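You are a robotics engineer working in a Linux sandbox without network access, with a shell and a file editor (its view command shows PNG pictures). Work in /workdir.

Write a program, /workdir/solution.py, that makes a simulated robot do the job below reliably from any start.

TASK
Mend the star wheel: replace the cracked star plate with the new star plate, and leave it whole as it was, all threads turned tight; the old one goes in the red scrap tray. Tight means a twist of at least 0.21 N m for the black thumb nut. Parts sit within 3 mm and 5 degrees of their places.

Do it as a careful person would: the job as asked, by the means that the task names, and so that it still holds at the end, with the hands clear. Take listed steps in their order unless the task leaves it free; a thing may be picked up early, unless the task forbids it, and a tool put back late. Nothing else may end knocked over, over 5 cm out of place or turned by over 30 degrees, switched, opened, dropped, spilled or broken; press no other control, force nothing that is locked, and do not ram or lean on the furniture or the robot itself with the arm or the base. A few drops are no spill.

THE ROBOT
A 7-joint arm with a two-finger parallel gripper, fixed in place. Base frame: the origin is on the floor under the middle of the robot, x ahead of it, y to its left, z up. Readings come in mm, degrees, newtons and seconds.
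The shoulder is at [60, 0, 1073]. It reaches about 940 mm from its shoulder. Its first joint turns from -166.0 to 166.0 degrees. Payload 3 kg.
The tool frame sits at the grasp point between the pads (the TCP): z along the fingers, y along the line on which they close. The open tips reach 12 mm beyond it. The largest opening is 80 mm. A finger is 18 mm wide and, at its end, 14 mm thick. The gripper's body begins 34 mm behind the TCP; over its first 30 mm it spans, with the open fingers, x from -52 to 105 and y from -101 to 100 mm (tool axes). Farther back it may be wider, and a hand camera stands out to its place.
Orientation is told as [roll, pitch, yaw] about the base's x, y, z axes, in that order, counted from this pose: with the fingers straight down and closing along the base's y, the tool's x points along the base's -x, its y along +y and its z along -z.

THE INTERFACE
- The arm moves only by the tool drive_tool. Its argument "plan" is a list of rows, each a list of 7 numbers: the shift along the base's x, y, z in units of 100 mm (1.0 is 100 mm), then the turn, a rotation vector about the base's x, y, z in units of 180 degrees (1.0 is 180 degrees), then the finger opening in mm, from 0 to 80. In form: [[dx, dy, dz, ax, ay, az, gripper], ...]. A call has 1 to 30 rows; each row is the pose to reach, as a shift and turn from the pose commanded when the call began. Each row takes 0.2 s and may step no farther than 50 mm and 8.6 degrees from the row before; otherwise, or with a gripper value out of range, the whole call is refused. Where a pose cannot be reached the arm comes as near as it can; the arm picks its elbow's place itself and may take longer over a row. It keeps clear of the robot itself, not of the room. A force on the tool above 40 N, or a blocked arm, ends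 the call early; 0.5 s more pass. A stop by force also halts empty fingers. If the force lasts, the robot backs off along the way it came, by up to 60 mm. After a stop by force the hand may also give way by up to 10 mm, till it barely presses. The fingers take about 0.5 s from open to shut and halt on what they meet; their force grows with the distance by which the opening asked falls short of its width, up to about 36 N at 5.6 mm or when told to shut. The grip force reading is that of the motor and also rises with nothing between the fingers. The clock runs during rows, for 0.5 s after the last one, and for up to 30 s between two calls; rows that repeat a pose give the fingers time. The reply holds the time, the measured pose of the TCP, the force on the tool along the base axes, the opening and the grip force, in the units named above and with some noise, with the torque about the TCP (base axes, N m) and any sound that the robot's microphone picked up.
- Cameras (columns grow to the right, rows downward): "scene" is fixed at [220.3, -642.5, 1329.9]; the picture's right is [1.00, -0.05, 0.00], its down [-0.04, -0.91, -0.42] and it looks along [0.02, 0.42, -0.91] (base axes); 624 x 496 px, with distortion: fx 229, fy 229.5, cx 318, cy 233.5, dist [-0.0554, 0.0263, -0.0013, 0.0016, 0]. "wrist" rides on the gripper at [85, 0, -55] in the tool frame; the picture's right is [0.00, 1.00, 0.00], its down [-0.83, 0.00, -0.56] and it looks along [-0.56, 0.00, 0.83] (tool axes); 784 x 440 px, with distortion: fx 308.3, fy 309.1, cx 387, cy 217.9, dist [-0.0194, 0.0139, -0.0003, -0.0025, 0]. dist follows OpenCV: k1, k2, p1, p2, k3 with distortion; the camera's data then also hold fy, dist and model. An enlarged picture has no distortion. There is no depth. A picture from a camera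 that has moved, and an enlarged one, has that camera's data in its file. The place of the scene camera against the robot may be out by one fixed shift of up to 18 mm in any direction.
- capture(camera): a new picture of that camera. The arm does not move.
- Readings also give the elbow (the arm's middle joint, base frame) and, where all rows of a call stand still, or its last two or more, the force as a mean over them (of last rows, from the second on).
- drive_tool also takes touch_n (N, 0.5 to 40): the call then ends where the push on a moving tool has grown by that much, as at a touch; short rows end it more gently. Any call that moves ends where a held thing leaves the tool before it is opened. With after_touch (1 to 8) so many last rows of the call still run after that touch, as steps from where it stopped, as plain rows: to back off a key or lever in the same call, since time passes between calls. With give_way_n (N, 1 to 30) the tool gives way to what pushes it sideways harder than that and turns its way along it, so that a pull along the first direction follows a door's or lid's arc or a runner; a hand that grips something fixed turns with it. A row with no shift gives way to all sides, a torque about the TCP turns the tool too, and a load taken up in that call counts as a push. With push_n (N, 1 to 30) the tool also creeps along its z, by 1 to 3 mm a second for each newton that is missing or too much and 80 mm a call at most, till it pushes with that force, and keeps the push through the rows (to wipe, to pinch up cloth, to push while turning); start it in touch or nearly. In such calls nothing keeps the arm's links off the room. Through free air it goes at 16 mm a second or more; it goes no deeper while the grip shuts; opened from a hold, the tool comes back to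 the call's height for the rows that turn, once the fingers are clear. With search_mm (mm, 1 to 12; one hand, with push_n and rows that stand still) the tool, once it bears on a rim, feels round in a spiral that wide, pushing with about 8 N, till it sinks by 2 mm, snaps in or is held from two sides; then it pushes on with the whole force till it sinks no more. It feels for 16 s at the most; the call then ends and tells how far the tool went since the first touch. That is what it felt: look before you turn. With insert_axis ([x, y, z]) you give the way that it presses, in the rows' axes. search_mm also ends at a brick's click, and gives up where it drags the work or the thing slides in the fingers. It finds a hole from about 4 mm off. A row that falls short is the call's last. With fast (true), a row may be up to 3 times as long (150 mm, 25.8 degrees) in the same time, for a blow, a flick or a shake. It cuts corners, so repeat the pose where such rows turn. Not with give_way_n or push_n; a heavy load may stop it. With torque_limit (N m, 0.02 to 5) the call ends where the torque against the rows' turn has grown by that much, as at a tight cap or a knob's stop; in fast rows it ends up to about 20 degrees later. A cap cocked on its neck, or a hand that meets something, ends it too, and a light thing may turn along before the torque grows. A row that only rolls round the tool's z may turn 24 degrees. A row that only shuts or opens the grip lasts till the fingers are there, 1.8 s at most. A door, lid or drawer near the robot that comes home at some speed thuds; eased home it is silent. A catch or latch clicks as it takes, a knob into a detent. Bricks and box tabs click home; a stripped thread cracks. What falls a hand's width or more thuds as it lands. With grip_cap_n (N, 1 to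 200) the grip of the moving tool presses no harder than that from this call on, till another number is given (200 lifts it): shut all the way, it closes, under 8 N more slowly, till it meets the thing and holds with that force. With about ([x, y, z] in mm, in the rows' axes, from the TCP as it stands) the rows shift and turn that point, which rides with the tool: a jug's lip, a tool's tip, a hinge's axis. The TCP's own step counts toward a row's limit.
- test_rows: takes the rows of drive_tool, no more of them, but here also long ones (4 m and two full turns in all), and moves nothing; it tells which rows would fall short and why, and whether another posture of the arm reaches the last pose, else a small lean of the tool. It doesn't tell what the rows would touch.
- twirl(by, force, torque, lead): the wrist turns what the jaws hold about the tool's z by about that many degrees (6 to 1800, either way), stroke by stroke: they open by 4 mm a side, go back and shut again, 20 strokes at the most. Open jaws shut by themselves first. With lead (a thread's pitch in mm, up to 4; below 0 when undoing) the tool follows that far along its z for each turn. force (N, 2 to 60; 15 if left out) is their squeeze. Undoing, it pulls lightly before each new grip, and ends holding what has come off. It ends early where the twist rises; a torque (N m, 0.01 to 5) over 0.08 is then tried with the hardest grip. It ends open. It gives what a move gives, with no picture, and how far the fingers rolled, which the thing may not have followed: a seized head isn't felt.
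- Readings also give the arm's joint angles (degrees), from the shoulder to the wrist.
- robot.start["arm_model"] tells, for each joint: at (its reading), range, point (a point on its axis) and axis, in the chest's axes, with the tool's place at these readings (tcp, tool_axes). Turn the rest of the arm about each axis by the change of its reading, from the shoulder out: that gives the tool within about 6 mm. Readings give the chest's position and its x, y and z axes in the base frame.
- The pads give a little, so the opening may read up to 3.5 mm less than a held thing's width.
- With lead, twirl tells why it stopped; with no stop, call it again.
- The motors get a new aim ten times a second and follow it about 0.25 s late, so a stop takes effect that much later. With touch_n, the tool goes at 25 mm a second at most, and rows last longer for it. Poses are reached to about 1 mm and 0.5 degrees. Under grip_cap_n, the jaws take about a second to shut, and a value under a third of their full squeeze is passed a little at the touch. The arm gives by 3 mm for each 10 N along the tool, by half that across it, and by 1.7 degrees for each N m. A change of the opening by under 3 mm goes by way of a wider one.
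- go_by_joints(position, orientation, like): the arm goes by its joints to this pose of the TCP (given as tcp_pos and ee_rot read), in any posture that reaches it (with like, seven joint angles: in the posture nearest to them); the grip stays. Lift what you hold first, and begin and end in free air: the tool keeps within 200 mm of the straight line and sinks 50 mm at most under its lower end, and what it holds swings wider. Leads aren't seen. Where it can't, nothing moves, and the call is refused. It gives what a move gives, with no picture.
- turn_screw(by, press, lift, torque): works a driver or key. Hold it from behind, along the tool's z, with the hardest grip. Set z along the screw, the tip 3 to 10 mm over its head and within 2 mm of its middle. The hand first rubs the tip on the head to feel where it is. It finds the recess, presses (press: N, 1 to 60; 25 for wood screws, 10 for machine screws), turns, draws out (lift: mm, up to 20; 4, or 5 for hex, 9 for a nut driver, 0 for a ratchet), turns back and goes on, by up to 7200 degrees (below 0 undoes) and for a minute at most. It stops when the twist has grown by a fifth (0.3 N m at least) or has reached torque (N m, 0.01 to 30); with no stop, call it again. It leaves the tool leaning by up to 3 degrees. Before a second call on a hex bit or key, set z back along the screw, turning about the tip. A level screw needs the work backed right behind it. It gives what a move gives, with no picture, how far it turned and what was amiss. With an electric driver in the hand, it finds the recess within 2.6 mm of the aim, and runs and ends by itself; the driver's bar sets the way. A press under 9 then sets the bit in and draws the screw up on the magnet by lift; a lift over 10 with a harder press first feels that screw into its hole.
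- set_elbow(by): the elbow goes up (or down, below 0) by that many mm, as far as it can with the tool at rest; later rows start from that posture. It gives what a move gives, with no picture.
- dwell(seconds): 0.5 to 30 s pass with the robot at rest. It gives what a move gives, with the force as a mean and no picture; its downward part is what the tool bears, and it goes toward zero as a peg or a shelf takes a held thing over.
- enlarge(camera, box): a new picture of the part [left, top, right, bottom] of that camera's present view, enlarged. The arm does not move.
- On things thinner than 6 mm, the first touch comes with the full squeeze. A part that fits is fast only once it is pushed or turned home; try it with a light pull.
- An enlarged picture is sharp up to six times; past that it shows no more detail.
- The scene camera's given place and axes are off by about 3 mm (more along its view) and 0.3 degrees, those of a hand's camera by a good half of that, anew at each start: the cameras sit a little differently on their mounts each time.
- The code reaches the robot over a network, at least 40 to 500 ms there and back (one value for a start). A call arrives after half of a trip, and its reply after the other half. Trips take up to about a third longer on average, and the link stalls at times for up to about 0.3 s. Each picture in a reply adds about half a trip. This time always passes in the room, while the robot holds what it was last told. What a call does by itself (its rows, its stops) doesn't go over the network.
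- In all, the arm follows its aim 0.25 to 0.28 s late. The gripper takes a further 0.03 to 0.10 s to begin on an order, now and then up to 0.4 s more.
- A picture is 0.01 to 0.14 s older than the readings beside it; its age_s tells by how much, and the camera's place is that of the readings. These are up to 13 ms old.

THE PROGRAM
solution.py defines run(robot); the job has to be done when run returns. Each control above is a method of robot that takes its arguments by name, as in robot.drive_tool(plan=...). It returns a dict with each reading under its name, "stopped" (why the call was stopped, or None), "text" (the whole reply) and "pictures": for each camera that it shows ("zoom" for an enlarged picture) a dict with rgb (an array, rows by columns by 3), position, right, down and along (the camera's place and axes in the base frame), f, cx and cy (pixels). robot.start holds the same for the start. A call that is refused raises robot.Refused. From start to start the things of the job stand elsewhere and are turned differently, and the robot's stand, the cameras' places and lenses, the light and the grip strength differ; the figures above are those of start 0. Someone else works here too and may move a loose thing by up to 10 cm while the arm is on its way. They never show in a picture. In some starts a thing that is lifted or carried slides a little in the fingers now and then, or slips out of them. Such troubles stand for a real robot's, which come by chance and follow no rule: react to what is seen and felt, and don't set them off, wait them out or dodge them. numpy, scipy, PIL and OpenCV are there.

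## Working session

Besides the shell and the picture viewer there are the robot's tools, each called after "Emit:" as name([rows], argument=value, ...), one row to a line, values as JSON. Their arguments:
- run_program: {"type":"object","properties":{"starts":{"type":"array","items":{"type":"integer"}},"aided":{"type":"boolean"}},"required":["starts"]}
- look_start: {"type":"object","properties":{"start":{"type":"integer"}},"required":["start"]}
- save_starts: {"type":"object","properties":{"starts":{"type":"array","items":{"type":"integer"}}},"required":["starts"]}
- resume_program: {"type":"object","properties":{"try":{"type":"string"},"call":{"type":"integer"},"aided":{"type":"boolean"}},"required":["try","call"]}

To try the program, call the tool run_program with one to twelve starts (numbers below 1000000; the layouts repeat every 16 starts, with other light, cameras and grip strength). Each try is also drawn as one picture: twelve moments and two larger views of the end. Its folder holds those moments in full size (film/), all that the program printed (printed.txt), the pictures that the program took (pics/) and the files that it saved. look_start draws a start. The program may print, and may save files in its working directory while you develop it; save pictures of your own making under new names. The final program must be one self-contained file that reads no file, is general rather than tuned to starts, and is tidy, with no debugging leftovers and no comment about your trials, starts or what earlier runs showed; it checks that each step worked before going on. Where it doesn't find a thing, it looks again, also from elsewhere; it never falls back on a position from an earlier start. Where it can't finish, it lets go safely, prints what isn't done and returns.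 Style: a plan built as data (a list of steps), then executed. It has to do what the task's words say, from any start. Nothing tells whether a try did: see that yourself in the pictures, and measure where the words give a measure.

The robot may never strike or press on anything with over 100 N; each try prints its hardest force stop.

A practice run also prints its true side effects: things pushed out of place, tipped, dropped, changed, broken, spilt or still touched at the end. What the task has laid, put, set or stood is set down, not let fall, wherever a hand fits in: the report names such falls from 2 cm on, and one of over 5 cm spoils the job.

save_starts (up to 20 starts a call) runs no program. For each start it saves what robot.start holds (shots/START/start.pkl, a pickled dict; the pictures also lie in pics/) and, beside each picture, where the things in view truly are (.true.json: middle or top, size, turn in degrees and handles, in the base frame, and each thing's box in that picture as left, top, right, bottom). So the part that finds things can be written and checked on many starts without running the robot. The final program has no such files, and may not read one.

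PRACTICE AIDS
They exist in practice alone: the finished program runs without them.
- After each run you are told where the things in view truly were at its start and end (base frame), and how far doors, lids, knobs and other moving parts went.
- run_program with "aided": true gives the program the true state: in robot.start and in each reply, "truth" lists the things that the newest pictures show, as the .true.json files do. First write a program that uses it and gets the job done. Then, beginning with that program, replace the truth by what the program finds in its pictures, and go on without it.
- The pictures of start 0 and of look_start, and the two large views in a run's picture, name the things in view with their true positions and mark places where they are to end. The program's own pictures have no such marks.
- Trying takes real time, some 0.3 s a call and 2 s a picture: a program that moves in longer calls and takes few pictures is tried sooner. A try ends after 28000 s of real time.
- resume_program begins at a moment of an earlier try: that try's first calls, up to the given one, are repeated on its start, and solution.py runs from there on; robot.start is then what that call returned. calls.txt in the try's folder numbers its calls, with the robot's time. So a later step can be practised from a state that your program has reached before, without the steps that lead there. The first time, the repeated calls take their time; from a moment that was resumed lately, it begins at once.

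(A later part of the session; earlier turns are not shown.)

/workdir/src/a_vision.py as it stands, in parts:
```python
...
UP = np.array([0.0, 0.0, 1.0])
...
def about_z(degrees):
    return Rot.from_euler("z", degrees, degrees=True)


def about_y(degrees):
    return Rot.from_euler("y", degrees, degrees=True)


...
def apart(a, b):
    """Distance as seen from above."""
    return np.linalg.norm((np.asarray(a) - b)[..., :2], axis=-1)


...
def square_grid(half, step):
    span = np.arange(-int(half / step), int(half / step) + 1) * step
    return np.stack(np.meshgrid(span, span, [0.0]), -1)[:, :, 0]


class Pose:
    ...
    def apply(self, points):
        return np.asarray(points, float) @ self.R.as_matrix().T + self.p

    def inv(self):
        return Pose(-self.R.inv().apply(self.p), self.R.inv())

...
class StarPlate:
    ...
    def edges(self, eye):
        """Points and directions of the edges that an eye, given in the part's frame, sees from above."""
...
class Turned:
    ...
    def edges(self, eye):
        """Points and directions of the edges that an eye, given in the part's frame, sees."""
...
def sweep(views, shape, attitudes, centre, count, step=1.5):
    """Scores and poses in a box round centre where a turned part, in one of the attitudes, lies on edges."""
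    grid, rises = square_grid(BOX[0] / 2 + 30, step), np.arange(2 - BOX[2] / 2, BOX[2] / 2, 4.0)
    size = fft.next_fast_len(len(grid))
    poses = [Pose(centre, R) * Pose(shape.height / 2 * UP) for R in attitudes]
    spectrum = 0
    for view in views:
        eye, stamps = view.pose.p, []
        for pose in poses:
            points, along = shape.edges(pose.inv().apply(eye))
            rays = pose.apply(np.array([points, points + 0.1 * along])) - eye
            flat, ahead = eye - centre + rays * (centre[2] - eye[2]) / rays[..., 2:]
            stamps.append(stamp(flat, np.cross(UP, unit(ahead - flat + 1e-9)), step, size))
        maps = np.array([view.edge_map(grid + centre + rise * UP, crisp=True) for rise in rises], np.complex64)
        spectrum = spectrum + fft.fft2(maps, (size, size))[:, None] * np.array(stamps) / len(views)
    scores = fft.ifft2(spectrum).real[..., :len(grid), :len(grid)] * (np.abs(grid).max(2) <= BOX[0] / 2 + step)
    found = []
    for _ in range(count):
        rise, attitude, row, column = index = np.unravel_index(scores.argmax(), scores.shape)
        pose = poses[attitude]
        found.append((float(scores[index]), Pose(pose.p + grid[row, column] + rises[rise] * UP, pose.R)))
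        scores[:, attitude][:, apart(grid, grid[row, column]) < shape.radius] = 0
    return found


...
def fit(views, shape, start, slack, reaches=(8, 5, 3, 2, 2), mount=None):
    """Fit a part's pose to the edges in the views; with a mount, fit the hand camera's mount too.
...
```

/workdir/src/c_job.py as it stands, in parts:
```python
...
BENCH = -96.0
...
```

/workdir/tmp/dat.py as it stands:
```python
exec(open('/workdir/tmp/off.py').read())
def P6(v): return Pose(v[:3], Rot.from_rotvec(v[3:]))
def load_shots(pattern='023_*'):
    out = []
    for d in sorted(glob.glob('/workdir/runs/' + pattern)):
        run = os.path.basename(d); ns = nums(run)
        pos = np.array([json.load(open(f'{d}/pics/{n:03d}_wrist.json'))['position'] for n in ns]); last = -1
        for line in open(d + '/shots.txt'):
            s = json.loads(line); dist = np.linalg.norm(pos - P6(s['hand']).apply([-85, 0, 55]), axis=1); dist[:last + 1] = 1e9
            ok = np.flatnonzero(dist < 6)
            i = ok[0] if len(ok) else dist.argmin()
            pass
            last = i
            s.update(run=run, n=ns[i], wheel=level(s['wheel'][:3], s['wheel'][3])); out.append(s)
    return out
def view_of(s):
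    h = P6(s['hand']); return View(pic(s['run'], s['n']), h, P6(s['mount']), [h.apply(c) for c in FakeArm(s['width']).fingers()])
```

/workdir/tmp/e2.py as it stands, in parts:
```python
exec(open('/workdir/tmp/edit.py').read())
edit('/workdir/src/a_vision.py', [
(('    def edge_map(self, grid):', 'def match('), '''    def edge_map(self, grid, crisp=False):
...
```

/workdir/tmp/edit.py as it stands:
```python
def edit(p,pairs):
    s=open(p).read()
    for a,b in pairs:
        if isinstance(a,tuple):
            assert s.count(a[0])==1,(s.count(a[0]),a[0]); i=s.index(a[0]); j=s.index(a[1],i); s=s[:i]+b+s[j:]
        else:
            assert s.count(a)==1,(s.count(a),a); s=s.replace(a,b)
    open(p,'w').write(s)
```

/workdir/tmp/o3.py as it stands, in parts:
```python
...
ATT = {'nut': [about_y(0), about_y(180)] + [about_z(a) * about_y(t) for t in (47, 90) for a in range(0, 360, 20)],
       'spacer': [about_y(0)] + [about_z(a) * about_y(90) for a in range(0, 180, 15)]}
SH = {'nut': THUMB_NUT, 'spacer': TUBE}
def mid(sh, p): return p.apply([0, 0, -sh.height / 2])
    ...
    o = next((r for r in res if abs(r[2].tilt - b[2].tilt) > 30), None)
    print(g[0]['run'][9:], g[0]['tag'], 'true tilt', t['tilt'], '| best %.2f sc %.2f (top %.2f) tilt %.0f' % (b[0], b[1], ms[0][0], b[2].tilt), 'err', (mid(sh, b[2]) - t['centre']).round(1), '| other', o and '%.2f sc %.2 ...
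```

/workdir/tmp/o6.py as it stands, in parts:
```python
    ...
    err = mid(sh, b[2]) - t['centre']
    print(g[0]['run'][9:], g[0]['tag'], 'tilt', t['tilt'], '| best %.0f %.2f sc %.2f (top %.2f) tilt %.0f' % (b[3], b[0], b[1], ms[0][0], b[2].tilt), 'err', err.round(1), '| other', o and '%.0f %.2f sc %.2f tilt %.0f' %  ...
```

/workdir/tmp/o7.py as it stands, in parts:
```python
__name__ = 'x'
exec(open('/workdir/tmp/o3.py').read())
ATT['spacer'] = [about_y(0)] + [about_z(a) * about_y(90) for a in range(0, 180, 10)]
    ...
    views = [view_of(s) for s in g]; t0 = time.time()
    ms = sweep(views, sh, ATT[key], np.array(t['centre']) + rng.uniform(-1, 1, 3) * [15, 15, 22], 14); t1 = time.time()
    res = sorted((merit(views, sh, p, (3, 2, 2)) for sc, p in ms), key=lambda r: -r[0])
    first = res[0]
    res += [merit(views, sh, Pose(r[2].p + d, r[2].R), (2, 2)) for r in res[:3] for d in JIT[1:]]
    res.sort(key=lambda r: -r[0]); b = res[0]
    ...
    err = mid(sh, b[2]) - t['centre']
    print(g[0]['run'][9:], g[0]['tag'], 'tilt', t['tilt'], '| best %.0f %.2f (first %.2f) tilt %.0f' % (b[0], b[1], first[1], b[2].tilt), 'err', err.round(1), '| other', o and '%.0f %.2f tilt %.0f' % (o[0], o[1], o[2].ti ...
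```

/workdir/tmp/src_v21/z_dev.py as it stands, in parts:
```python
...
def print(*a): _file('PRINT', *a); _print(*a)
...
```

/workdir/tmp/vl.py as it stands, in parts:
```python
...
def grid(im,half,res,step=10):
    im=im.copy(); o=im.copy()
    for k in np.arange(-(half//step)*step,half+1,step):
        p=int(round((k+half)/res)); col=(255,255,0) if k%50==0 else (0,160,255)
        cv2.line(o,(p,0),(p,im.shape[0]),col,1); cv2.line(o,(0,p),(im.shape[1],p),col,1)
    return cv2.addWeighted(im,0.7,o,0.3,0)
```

```bash
cd /workdir && python3 - <<'EOF'
exec(open('tmp/edit.py').read())
edit('src/a_vision.py', [("        scores[:, attitude][:, apart(grid, grid[row, column]) < shape.radius] = 0\n", "        scores[rise, attitude][apart(grid, grid[row, column]) < 4] = 0\n")])
EOF
sed -e 's/\[15, 15, 22\], 14)/[15, 15, 22], 24)/' -e 's/for r in res\[:3\]/for r in res[:2]/' tmp/o7.py > tmp/o8.py
(python3 tmp/o8.py 0 > tmp/o8_0.txt &  python3 tmp/o8.py 1 > tmp/o8_1.txt; wait); cat tmp/o8_0.txt | cut -c1-150; grep -c . tmp/o8_1.txt; grep '<<<' tmp/o8_1.txt; grep spacer tmp/o8_1.txt | cut -c1-120
```

```text
0 nut 1 tilt 0 | best 100 0.98 (first 0.98) tilt 0 err [ 0.1 -0.1 -0.3] | other 62 0.67 tilt 180 time 1.2 1.2 
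0 nut 2 tilt 180 | best 107 0.86 (first 0.86) tilt 180 err [-0.1 -0.3  0.6] | other 83 0.88 tilt 0 time 0.6 1.1 
0 nut 3 tilt 180 | best 114 0.89 (first 0.89) tilt 180 err [ 0.2 -0.1  0.1] | other 83 0.88 tilt 0 time 1.0 1.1 
0 spacer 1 tilt 90 | best 70 0.81 (first 0.81) tilt 90 err [-0.6  0.1 -0. ] | other 56 0.73 tilt 90 time 0.4 1.2 
0 spacer 2 tilt 90 | best 66 0.78 (first 0.77) tilt 90 err [-0.4  0.5  1.1] | other 39 0.62 tilt 90 time 0.4 0.9 
0 spacer 3 tilt 90 | best 93 0.89 (first 0.88) tilt 90 err [0.2 0.  0.2] | other 52 0.69 tilt 90 time 0.3 1.1 
1 nut 1 tilt 90 | best 36 0.60 (first 0.58) tilt 47 err [ 0.1 -0.7 -1.3] | other 32 0.54 tilt 180 time 0.8 0.9 <<<<
1 nut 2 tilt 180 | best 110 0.87 (first 0.87) tilt 180 err [0.2 0.1 0.3] | other 83 0.88 tilt 0 time 1.2 1.0 
1 nut 3 tilt 180 | best 105 0.85 (first 0.85) tilt 180 err [ 0.2  0.3 -0.4] | other 79 0.85 tilt 0 time 1.1 1.1 
1 spacer 1 tilt 0 | best 90 0.87 (first 0.87) tilt 0 err [ 0.1  0.1 -0.8] | other 40 0.61 tilt 0 time 0.3 1.1 
1 spacer 2 tilt 0 | best 97 0.91 (first 0.90) tilt 0 err [-0.5  0.4 -0.5] | other 43 0.65 tilt 90 time 0.4 1.2 
1 spacer 3 tilt 0 | best 83 0.84 (first 0.83) tilt 0 err [-0.6  0.1 -0.6] | other 31 0.57 tilt 0 time 0.4 0.8 
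13 nut 1 tilt 0 | best 101 0.98 (first 0.98) tilt 0 err [ 0.2  0.2 -0.7] | other 69 0.70 tilt 180 time 1.0 0.9 
13 nut 2 tilt 180 | best 124 0.93 (first 0.93) tilt 180 err [-0.5 -0.1  0.3] | other 86 0.90 tilt 0 time 0.8 1.0 
13 nut 3 tilt 180 | best 129 0.96 (first 0.96) tilt 180 err [-0.  -0.3  0.6] | other 82 0.87 tilt 0 time 1.1 1.1 
13 spacer 1 tilt 90 | best 74 0.83 (first 0.80) tilt 90 err [ 0.6  0.3 -0.2] | other 50 0.69 tilt 90 time 0.3 0.8 
13 spacer 2 tilt 90 | best 69 0.81 (first 0.81) tilt 90 err [ 0.4 -0.1 -0.3] | other 36 0.61 tilt 90 time 0.3 0.9 
13 spacer 3 tilt 90 | best 87 0.88 (first 0.88) tilt 90 err [ 0.4  0.2 -1.4] | other 47 0.65 tilt 90 time 0.5 0.9 
14 nut 1 tilt 0 | best 101 0.98 (first 0.97) tilt 0 err [ 0.   0.1 -0.2] | other 66 0.68 tilt 180 time 1.0 1.1 
14 nut 2 tilt 180 | best 114 0.89 (first 0.89) tilt 180 err [0.2 0.3 0.4] | other 83 0.88 tilt 0 time 0.9 1.1 
14 nut 3 tilt 180 | best 126 0.94 (first 0.94) tilt 180 err [0.3 0.3 0.3] | other 84 0.88 tilt 0 time 0.9 1.0 
14 spacer 1 tilt 90 | best 72 0.82 (first 0.81) tilt 90 err [ 0.1  0.3 -0.1] | other 54 0.71 tilt 90 time 0.5 0.8 
14 spacer 2 tilt 0 | best 94 0.89 (first 0.89) tilt 0 err [ 0.3 -0.1 -0.1] | other 28 0.55 tilt 0 time 0.3 0.7 
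14 spacer 3 tilt 91 | best 78 0.84 (first 0.83) tilt 90 err [ 0.3  0.  -0.3] | other 37 0.61 tilt 90 time 0.6 1.0 
5 nut 1 tilt 0 | best 98 0.96 (first 0.96) tilt 0 err [ 0.3  0.3 -0.4] | other 63 0.67 tilt 180 time 0.8 1.0 
5 nut 2 tilt 0 | best 101 0.98 (first 0.98) tilt 0 err [-0.6 -0.4 -0.4] | other 68 0.69 tilt 180 time 0.8 1.0 
5 nut 3 tilt 180 | best 118 0.91 (first 0.91) tilt 180 err [ 0.4 -0.3  0.5] | other 83 0.88 tilt 0 time 0.9 0.8 
5 spacer 1 tilt 90 | best 69 0.80 (first 0.79) tilt 90 err [-0.  -0.5 -0.1] | other 47 0.67 tilt 90 time 0.3 1.1 
5 spacer 2 tilt 90 | best 72 0.82 (first 0.81) tilt 90 err [ 0.4  0.2 -0.6] | other 54 0.72 tilt 90 time 0.4 0.9 
5 spacer 3 tilt 90 | best 84 0.89 (first 0.89) tilt 90 err [ 0.2  0.4 -0.8] | other 61 0.78 tilt 90 time 0.3 0.7 
6 nut 1 tilt 0 | best 65 0.78 (first 0.77) tilt 0 err [ 0.4 -0.2 -0.2] | other 41 0.64 tilt 47 time 1.0 0.9 
6 nut 2 tilt 180 | best 94 0.81 (first 0.80) tilt 180 err [-0.1  0.2  0.5] | other 67 0.78 tilt 0 time 0.7 1.1 
6 nut 3 tilt 90 | best 87 0.80 (first 0.78) tilt 90 err [0.2 0.1 0.5] | other 27 0.55 tilt 47 time 0.5 0.9 
6 spacer 1 tilt 0 | best 78 0.81 (first 0.81) tilt 0 err [-0.  -0.2  1.2] | other 38 0.60 tilt 0 time 0.4 0.8 
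6 spacer 2 tilt 0 | best 72 0.78 (first 0.77) tilt 0 err [-0.  -0.   0.9] | other 37 0.60 tilt 0 time 0.2 0.8 
6 spacer 3 tilt 0 | best 73 0.79 (first 0.77) tilt 0 err [-0.6 -0.5  0.6] | other 32 0.57 tilt 0 time 0.4 1.0 
8 nut 1 tilt 180 | best 109 0.87 (first 0.87) tilt 180 err [ 0.3 -0.1  0.9] | other 63 0.76 tilt 0 time 1.0 1.0 
8 nut 2 tilt 0 | best 76 0.83 (first 0.81) tilt 0 err [-0.6  0.1  0.4] | other 46 0.60 tilt 180 time 1.0 1.1 
8 nut 3 tilt 180 | best 109 0.87 (first 0.86) tilt 180 err [-0.3 -0.2  1.4] | other 64 0.77 tilt 0 time 1.1 1.2 
8 spacer 1 tilt 90 | best 67 0.79 (first 0.79) tilt 90 err [ 0.2 -0.3  0.2] | other 44 0.66 tilt 90 time 0.3 0.8 
8 spacer 2 tilt 0 | best 100 0.92 (first 0.91) tilt 0 err [-0.  -0.4  0.6] | other 51 0.67 tilt 0 time 0.3 0.9 
8 spacer 3 tilt 90 | best 79 0.82 (first 0.82) tilt 90 err [ 0.  -0.2  1.1] | other 47 0.65 tilt 90 time 0.4 1.0 
9 nut 1 tilt 0 | best 102 0.99 (first 0.98) tilt 0 err [-0.7 -0.3  0.4] | other 66 0.69 tilt 180 time 1.1 1.0 
9 nut 2 tilt 0 | best 103 0.99 (first 0.98) tilt 0 err [ 0.5  0.1 -0.2] | other 65 0.68 tilt 180 time 0.5 0.9 
44
8 nut 2 tilt 0 | best 110 0.87 (first 0.87) tilt 180 err [ 10.3 -42.1   0.8] | other 73 0.82 tilt 0 time 0.9 1.0 <<<<
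0 spacer 1 tilt 90 | best 71 0.82 (first 0.80) tilt 90 err [-0.6 -0.  -0.3] | other 59 0.75 tilt 90 time 0.3 0.8 
0 spacer 2 tilt 90 | best 66 0.78 (first 0.78) tilt 90 err [-0.3  0.4  0.9] | other 42 0.64 tilt 90 time 0.6 0.9 
0 spacer 3 tilt 90 | best 93 0.89 (first 0.89) tilt 90 err [0.2 0.  0.2] | other 52 0.69 tilt 90 time 0.3 0.9 
1 spacer 1 tilt 0 | best 90 0.87 (first 0.87) tilt 0 err [ 0.2  0.1 -0.8] | other 39 0.60 tilt 0 time 0.3 0.8 
1 spacer 2 tilt 0 | best 96 0.91 (first 0.91) tilt 0 err [-0.5  0.4 -0.6] | other 41 0.61 tilt 0 time 0.3 0.9 
1 spacer 3 tilt 0 | best 83 0.84 (first 0.83) tilt 0 err [-0.6  0.1 -0.5] | other 32 0.57 tilt 0 time 0.4 1.2 
13 spacer 1 tilt 90 | best 75 0.84 (first 0.81) tilt 90 err [ 0.6  0.3 -0.2] | other 44 0.66 tilt 90 time 0.3 0.9 
13 spacer 2 tilt 90 | best 70 0.81 (first 0.81) tilt 90 err [ 0.3 -0.2 -0.2] | other 36 0.61 tilt 90 time 0.3 0.9 
13 spacer 3 tilt 90 | best 87 0.88 (first 0.87) tilt 90 err [ 0.6  0.3 -1.7] | other 65 0.76 tilt 90 time 0.5 0.8 
14 spacer 1 tilt 90 | best 72 0.82 (first 0.82) tilt 90 err [-0.1  0.4  0.2] | other 54 0.71 tilt 90 time 0.3 1.1 
14 spacer 2 tilt 0 | best 94 0.89 (first 0.89) tilt 0 err [ 0.3 -0.1 -0. ] | other 41 0.62 tilt 0 time 0.4 0.9 
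14 spacer 3 tilt 91 | best 77 0.84 (first 0.83) tilt 90 err [-0.3 -0.3 -0.1] | other 38 0.61 tilt 90 time 0.4 0.8 
5 spacer 1 tilt 90 | best 68 0.80 (first 0.80) tilt 90 err [-0.  -0.5 -0.2] | other 45 0.66 tilt 90 time 0.3 1.0 
5 spacer 2 tilt 90 | best 71 0.82 (first 0.81) tilt 90 err [ 0.4  0.2 -0.6] | other 41 0.64 tilt 90 time 0.3 0.7 
5 spacer 3 tilt 90 | best 84 0.89 (first 0.89) tilt 90 err [ 0.1  0.4 -0.7] | other 62 0.76 tilt 90 time 0.3 1.0 
6 spacer 1 tilt 0 | best 80 0.82 (first 0.82) tilt 0 err [-0.  -0.2  1.3] | other 36 0.59 tilt 0 time 0.2 0.9 
6 spacer 2 tilt 0 | best 73 0.78 (first 0.78) tilt 0 err [-0.  -0.   0.9] | other 35 0.59 tilt 0 time 0.3 0.9 
6 spacer 3 tilt 0 | best 78 0.81 (first 0.81) tilt 0 err [-0.6 -0.5  0.3] | other 33 0.57 tilt 0 time 0.4 0.9 
8 spacer 1 tilt 90 | best 67 0.79 (first 0.79) tilt 90 err [ 0.2 -0.3  0.2] | other 44 0.66 tilt 90 time 0.3 1.1 
8 spacer 2 tilt 0 | best 100 0.93 (first 0.89) tilt 0 err [-0.  -0.4  0.6] | other 51 0.67 tilt 0 time 0.4 0.8 
8 spacer 3 tilt 90 | best 80 0.83 (first 0.81) tilt 90 err [ 0.1 -0.2  1. ] | other 54 0.69 tilt 90 time 0.4 0.7 
```

```bash
cd /workdir && python3 - <<'EOF'
exec(open('tmp/edit.py').read())
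edit('src/a_vision.py', [("        scores[rise, attitude][apart(grid, grid[row, column]) < 4] = 0\n", "        scores[rise, attitude][apart(grid, grid[row, column]) < 4] = 0\n        scores[:, attitude] *= 0.9\n")])
EOF
sed -i -e 's/22\], 24)/22], 30)/' tmp/o8.py
cat > tmp/o9.py <<'EOF'
__name__ = 'x'
exec(open('/workdir/tmp/o3.py').read())
ATT['spacer'] = [about_y(0)] + [about_z(a) * about_y(90) for a in range(0, 180, 10)]
def merit(views, sh, p, reaches):
    q, share, _ = fit(views, sh, p, [2, 2, 2, 0, 0, 5], reaches)
    n = sum(len(sh.edges(q.inv().apply(v.pose.p))[0]) for v in views) / 3
    return (share - .4) * n, share, q
for g in groups:
    if 'over' not in g[0]['tag'] or g[0]['tag'] != sys.argv[1] + ' 3 over': continue
    key = sys.argv[1]; sh = SH[key]; W = g[0]['wheel']
    truth = {t['name']: t for s in g for t in s['truth'] if 'centre' in t}
    views = [view_of(s) for s in g]; t0 = time.time()
    place = W.apply([-110, 0, BENCH]); ms = []
    for off in square_grid(160, 80).reshape(-1, 3):
        for z in (30, 86):
            if z > 30 and apart(place + off, W.p) > 130: continue
            ms += sweep(views, sh, ATT[key], place + off + z * UP, 4)
    t1 = time.time()
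    ms.sort(key=lambda m: -m[0])
    res = sorted(((*merit(views, sh, p, (2, 2)), sc) for sc, p in ms[:60]), key=lambda r: -r[0])
    out = []
    for r in res:
        if all(np.linalg.norm(mid(sh, r[2]) - mid(sh, o[2])) > 20 for o in out): out.append(r)
    print(g[0]['run'][9:], 'time %.1f %.1f' % (t1 - t0, time.time() - t1), [(W.inv().apply(t['centre']).round().astype(int).tolist(), t['tilt']) for t in truth.values() if key in t['name']])
    for r in out[:8]:
        m = mid(sh, r[2]); t = min(truth.values(), key=lambda t: np.linalg.norm(m - t['centre']))
        print('    %.0f %.2f sc %.2f' % (r[0], r[1], r[3]), W.inv().apply(m).round(), 'tilt %.0f' % r[2].tilt, t['name'], t['tilt'], round(np.linalg.norm(m - t['centre'])))
EOF
(python3 tmp/o9.py nut > tmp/o9_0.txt &  python3 tmp/o9.py spacer > tmp/o9_1.txt; wait); cat tmp/o9_0.txt tmp/o9_1.txt
```

```text
0 time 21.8 1.2 [([-134, -412, -87], 180)]
    105 0.87 sc 0.42 [-278.  -59.  -44.] tilt 90 spacer 0 262
    98 0.96 sc 0.85 [-161.  -20.  -88.] tilt 0 spacer 0 155
    49 0.63 sc 0.42 [-74. 244. -71.] tilt 47 new star plate 0 93
    37 0.58 sc 0.38 [ -86. -171.  -93.] tilt 47 scrap tray 0 130
    37 0.57 sc 0.36 [-113. -241.  -88.] tilt 47 scrap tray 0 113
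    36 0.57 sc 0.38 [-69.   3. -37.] tilt 47 spacer 0 62
    34 0.59 sc 0.42 [-43.  52. -90.] tilt 47 cracked star plate 0 76
    33 0.58 sc 0.37 [-73. -28. -48.] tilt 47 spacer 0 58
1 time 25.1 1.4 [([-53, -234, -83], 180)]
    123 0.97 sc 0.43 [-277.  104.  -58.] tilt 90 spacer 0 294
    119 0.92 sc 0.74 [ -52. -233.  -82.] tilt 180 black thumb nut 180 2
    107 0.89 sc 0.39 [-277.   71.  -77.] tilt 90 spacer 0 283
    60 0.68 sc 0.38 [-71. 246. -75.] tilt 47 new star plate 0 90
    39 0.59 sc 0.37 [-58.   2. -51.] tilt 47 spacer 0 57
    36 0.59 sc 0.37 [-61. -50. -65.] tilt 47 spacer 0 58
    33 0.56 sc 0.34 [-88.  -3.  -9.] tilt 47 spacer 0 78
    30 0.55 sc 0.44 [-4.  1.  5.] tilt 0 white star plate 0 10
13 time 23.9 1.6 [([-139, -228, -87], 180)]
    132 0.97 sc 0.78 [-138. -229.  -88.] tilt 180 black thumb nut 180 2
    127 0.95 sc 0.87 [-165.  -96.  -88.] tilt 180 black thumb nut 180 134
    79 0.78 sc 0.37 [-276.   99.  -40.] tilt 90 spacer 0 289
    66 0.70 sc 0.41 [-71. 246. -75.] tilt 47 new star plate 0 90
    52 0.64 sc 0.37 [-82. 235. -60.] tilt 47 new star plate 0 104
    46 0.62 sc 0.37 [-82.   2. -17.] tilt 47 spacer 0 73
    46 0.61 sc 0.44 [  10. -165.   -1.] tilt 47 scrap tray 0 133
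    38 0.58 sc 0.39 [ -90. -167.  -94.] tilt 47 black thumb nut 180 78
14 time 20.0 1.2 [([-131, -466, -88], 180)]
    102 0.99 sc 0.86 [-160.  -19.  -87.] tilt 0 spacer 0 153
    48 0.63 sc 0.37 [-45.  53. -90.] tilt 90 cracked star plate 0 78
    40 0.59 sc 0.46 [-272.    6.  -92.] tilt 90 spacer 0 263
    40 0.63 sc 0.36 [ 21. 199. -65.] tilt 47 new star plate 0 72
    40 0.59 sc 0.48 [-272.  106.  -88.] tilt 90 cracked star plate 0 294
    39 0.58 sc 0.38 [ -29. -163.  -85.] tilt 47 scrap tray 0 109
    38 0.61 sc 0.39 [-70. -28. -52.] tilt 47 spacer 0 56
    32 0.55 sc 0.39 [-116. -173.  -79.] tilt 47 scrap tray 0 148
5 time 20.3 1.1 [([-139, -296, -87], 180)]
    102 0.99 sc 0.83 [-160.  -20.  -87.] tilt 0 spacer 0 154
    98 0.96 sc 0.85 [-200. -132.  -89.] tilt 0 black thumb nut 180 175
    65 0.70 sc 0.38 [-76. 243. -69.] tilt 47 new star plate 0 94
    58 0.68 sc 0.45 [-113. -239.  -85.] tilt 47 black thumb nut 180 63
    40 0.58 sc 0.44 [   6. -169.    3.] tilt 47 scrap tray 0 132
    39 0.59 sc 0.39 [-75.   1. -28.] tilt 47 spacer 0 66
    38 0.58 sc 0.44 [ -88. -168.  -94.] tilt 47 scrap tray 0 132
    37 0.58 sc 0.39 [-272.   48.  -92.] tilt 90 spacer 0 273
6 time 26.4 1.9 [([-157, -467, -82], 90)]
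    107 0.87 sc 0.80 [-212.   -7.  -87.] tilt 180 spacer 0 203
    94 0.90 sc 0.37 [-276.   24.  -41.] tilt 90 spacer 0 264
    68 0.79 sc 0.71 [-159.  -21.  -89.] tilt 0 spacer 0 152
    50 0.64 sc 0.37 [ -90. -163.  -83.] tilt 47 scrap tray 0 137
    41 0.58 sc 0.40 [   1. -168.    8.] tilt 47 scrap tray 0 137
    30 0.54 sc 0.36 [-58.  -3. -60.] tilt 47 spacer 0 57
    29 0.53 sc 0.33 [-260. -103.  -42.] tilt 90 spacer 0 252
    27 0.52 sc 0.40 [-260.  104.  -56.] tilt 90 spacer 0 278
8 time 24.1 1.4 [([-142, -392, -88], 180)]
    120 0.92 sc 0.78 [-221. -167.  -88.] tilt 180 black thumb nut 180 239
    101 0.90 sc 0.39 [-276.   89.  -40.] tilt 90 spacer 0 284
    88 0.90 sc 0.66 [-199. -129.  -87.] tilt 0 spacer 0 213
    47 0.61 sc 0.35 [168.  -3. -39.] tilt 90 cracked star plate 0 168
    39 0.58 sc 0.37 [ -94. -164.  -84.] tilt 47 scrap tray 0 139
    37 0.58 sc 0.38 [-65.  -0. -51.] tilt 47 spacer 0 59
    36 0.57 sc 0.36 [-50.   2. -70.] tilt 47 cracked star plate 0 53
    32 0.58 sc 0.42 [-49.  54. -83.] tilt 47 cracked star plate 0 79
9 time 32.5 1.2 [([-1145, 1079, -822], 90)]
    102 0.99 sc 0.87 [-159.  -20.  -87.] tilt 0 spacer 0 153
    102 0.98 sc 0.85 [-202. -130.  -89.] tilt 0 spacer 0 216
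    55 0.66 sc 0.38 [-72.  -1. -31.] tilt 47 spacer 0 62
    54 0.65 sc 0.39 [-77. 243. -68.] tilt 47 new star plate 0 96
    42 0.64 sc 0.38 [-60.  47. -64.] tilt 47 cracked star plate 0 78
    37 0.58 sc 0.38 [-88.  34. -68.] tilt 47 cracked star plate 0 95
    36 0.60 sc 0.40 [-42.  53. -92.] tilt 47 cracked star plate 0 78
    33 0.59 sc 0.38 [-3. -1.  6.] tilt 47 white star plate 0 11
0 time 10.6 1.1 [([20, -40, -40], 90)]
    75 0.82 sc 0.41 [ 18. -41. -42.] tilt 90 spacer 90 3
    66 0.74 sc 0.52 [-93. -58. -86.] tilt 90 cracked star plate 0 114
    55 0.69 sc 0.61 [-217.  -21.  -87.] tilt 90 white star plate 0 178
    48 0.67 sc 0.44 [-48. -44. -91.] tilt 90 cracked star plate 0 74
    43 0.64 sc 0.43 [-55.  43. -84.] tilt 90 cracked star plate 0 75
    41 0.63 sc 0.33 [-79.   1. -44.] tilt 90 cracked star plate 0 80
    29 0.56 sc 0.37 [  6.   7. -50.] tilt 90 cracked star plate 0 11
    24 0.53 sc 0.37 [-118.  212.  -88.] tilt 90 white star plate 0 76
1 time 11.3 1.2 [([-34, -16, -29], 0)]
    96 0.90 sc 0.49 [-111.  -41.  -76.] tilt 0 spacer 0 93
    91 0.88 sc 0.34 [-34. -15. -30.] tilt 0 spacer 0 1
    85 0.85 sc 0.78 [-214.   21.  -76.] tilt 0 white star plate 0 142
    46 0.65 sc 0.39 [-62.  40. -72.] tilt 90 spacer 0 75
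    34 0.59 sc 0.36 [-50.  46. -92.] tilt 90 cracked star plate 0 78
    32 0.59 sc 0.32 [-83.   2. -37.] tilt 90 spacer 0 52
    30 0.57 sc 0.35 [-53. -45. -86.] tilt 90 spacer 0 66
    30 0.57 sc 0.34 [  7.  -8. -52.] tilt 90 cracked star plate 0 11
13 time 10.0 1.4 [([26, -136, -86], 90)]
    74 0.79 sc 0.50 [ -49. -117.  -87.] tilt 90 spacer 90 77
    64 0.74 sc 0.57 [  26. -135.  -86.] tilt 90 spacer 90 1
    51 0.70 sc 0.44 [-215.    6.  -86.] tilt 90 white star plate 0 152
    42 0.63 sc 0.39 [-60.  41. -74.] tilt 90 cracked star plate 0 76
    39 0.62 sc 0.37 [-61. -41. -75.] tilt 90 cracked star plate 0 76
    37 0.61 sc 0.34 [-80.   1. -41.] tilt 90 cracked star plate 0 81
    33 0.60 sc 0.35 [  2.  11. -48.] tilt 90 cracked star plate 0 13
    32 0.58 sc 0.39 [-48.  40. -91.] tilt 90 cracked star plate 0 73
14 time 11.1 1.3 [([43, 24, -41], 91)]
    99 0.92 sc 0.38 [-111.  -40.  -75.] tilt 0 cracked star plate 0 120
    69 0.77 sc 0.36 [ 42.  24. -38.] tilt 90 spacer 91 3
    68 0.76 sc 0.34 [  75. -181.  -56.] tilt 90 scrap tray 0 123
    65 0.75 sc 0.60 [-212.  -19.  -87.] tilt 90 white star plate 0 177
    51 0.68 sc 0.43 [-49.  42. -91.] tilt 90 cracked star plate 0 74
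    46 0.66 sc 0.39 [-68.  39. -63.] tilt 90 cracked star plate 0 79
    35 0.59 sc 0.33 [ -88. -169.  -88.] tilt 90 scrap tray 0 131
    31 0.58 sc 0.37 [-83.  -0. -37.] tilt 90 cracked star plate 0 85
5 time 11.2 1.0 [([-174, -110, -86], 90)]
    78 0.83 sc 0.58 [-134.  -79.  -87.] tilt 90 spacer 90 51
    76 0.81 sc 0.50 [-175. -111.  -86.] tilt 90 spacer 90 1
    56 0.71 sc 0.44 [-215.   48.  -88.] tilt 90 white star plate 0 117
    45 0.65 sc 0.39 [-55.  44. -85.] tilt 90 cracked star plate 0 77
    40 0.62 sc 0.40 [-50. -44. -90.] tilt 90 cracked star plate 0 76
    33 0.58 sc 0.34 [  1.   9. -49.] tilt 90 cracked star plate 0 11
    28 0.56 sc 0.38 [-116.  214.  -89.] tilt 90 white star plate 0 76
    26 0.55 sc 0.35 [ -3. -11. -48.] tilt 90 cracked star plate 0 13
6 time 10.1 1.0 [([-37, -21, -30], 0)]
    83 0.83 sc 0.38 [-37. -21. -31.] tilt 0 spacer 0 1
    79 0.81 sc 0.45 [-214.   21.  -74.] tilt 0 white star plate 0 137
    63 0.73 sc 0.64 [-138. -158.  -78.] tilt 0 scrap tray 0 174
    31 0.57 sc 0.32 [-53.  43. -92.] tilt 90 cracked star plate 0 78
    29 0.57 sc 0.34 [-84.   0. -45.] tilt 90 spacer 0 53
    24 0.53 sc 0.32 [-22. -22. -47.] tilt 90 spacer 0 22
    23 0.52 sc 0.36 [-115. -168.  -44.] tilt 90 scrap tray 0 155
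    22 0.52 sc 0.37 [-17. -20. -13.] tilt 90 spacer 0 27
8 time 11.7 1.3 [([-19, -32, -30], 0)]
    101 0.94 sc 0.67 [ -85. -151.  -87.] tilt 90 scrap tray 0 144
    82 0.83 sc 0.46 [-19. -32. -31.] tilt 0 spacer 0 1
    48 0.67 sc 0.34 [ 26.  -8. -73.] tilt 90 cracked star plate 0 32
    45 0.65 sc 0.54 [-214.   -8.  -87.] tilt 90 white star plate 0 163
    21 0.51 sc 0.53 [-221. -165.  -93.] tilt 0 scrap tray 0 240
    20 0.51 sc 0.37 [-229.  144.  -91.] tilt 90 white star plate 0 75
    20 0.51 sc 0.37 [-116.  207.  -87.] tilt 90 white star plate 0 74
    20 0.50 sc 0.40 [-117. -175.  -66.] tilt 90 scrap tray 0 147
```

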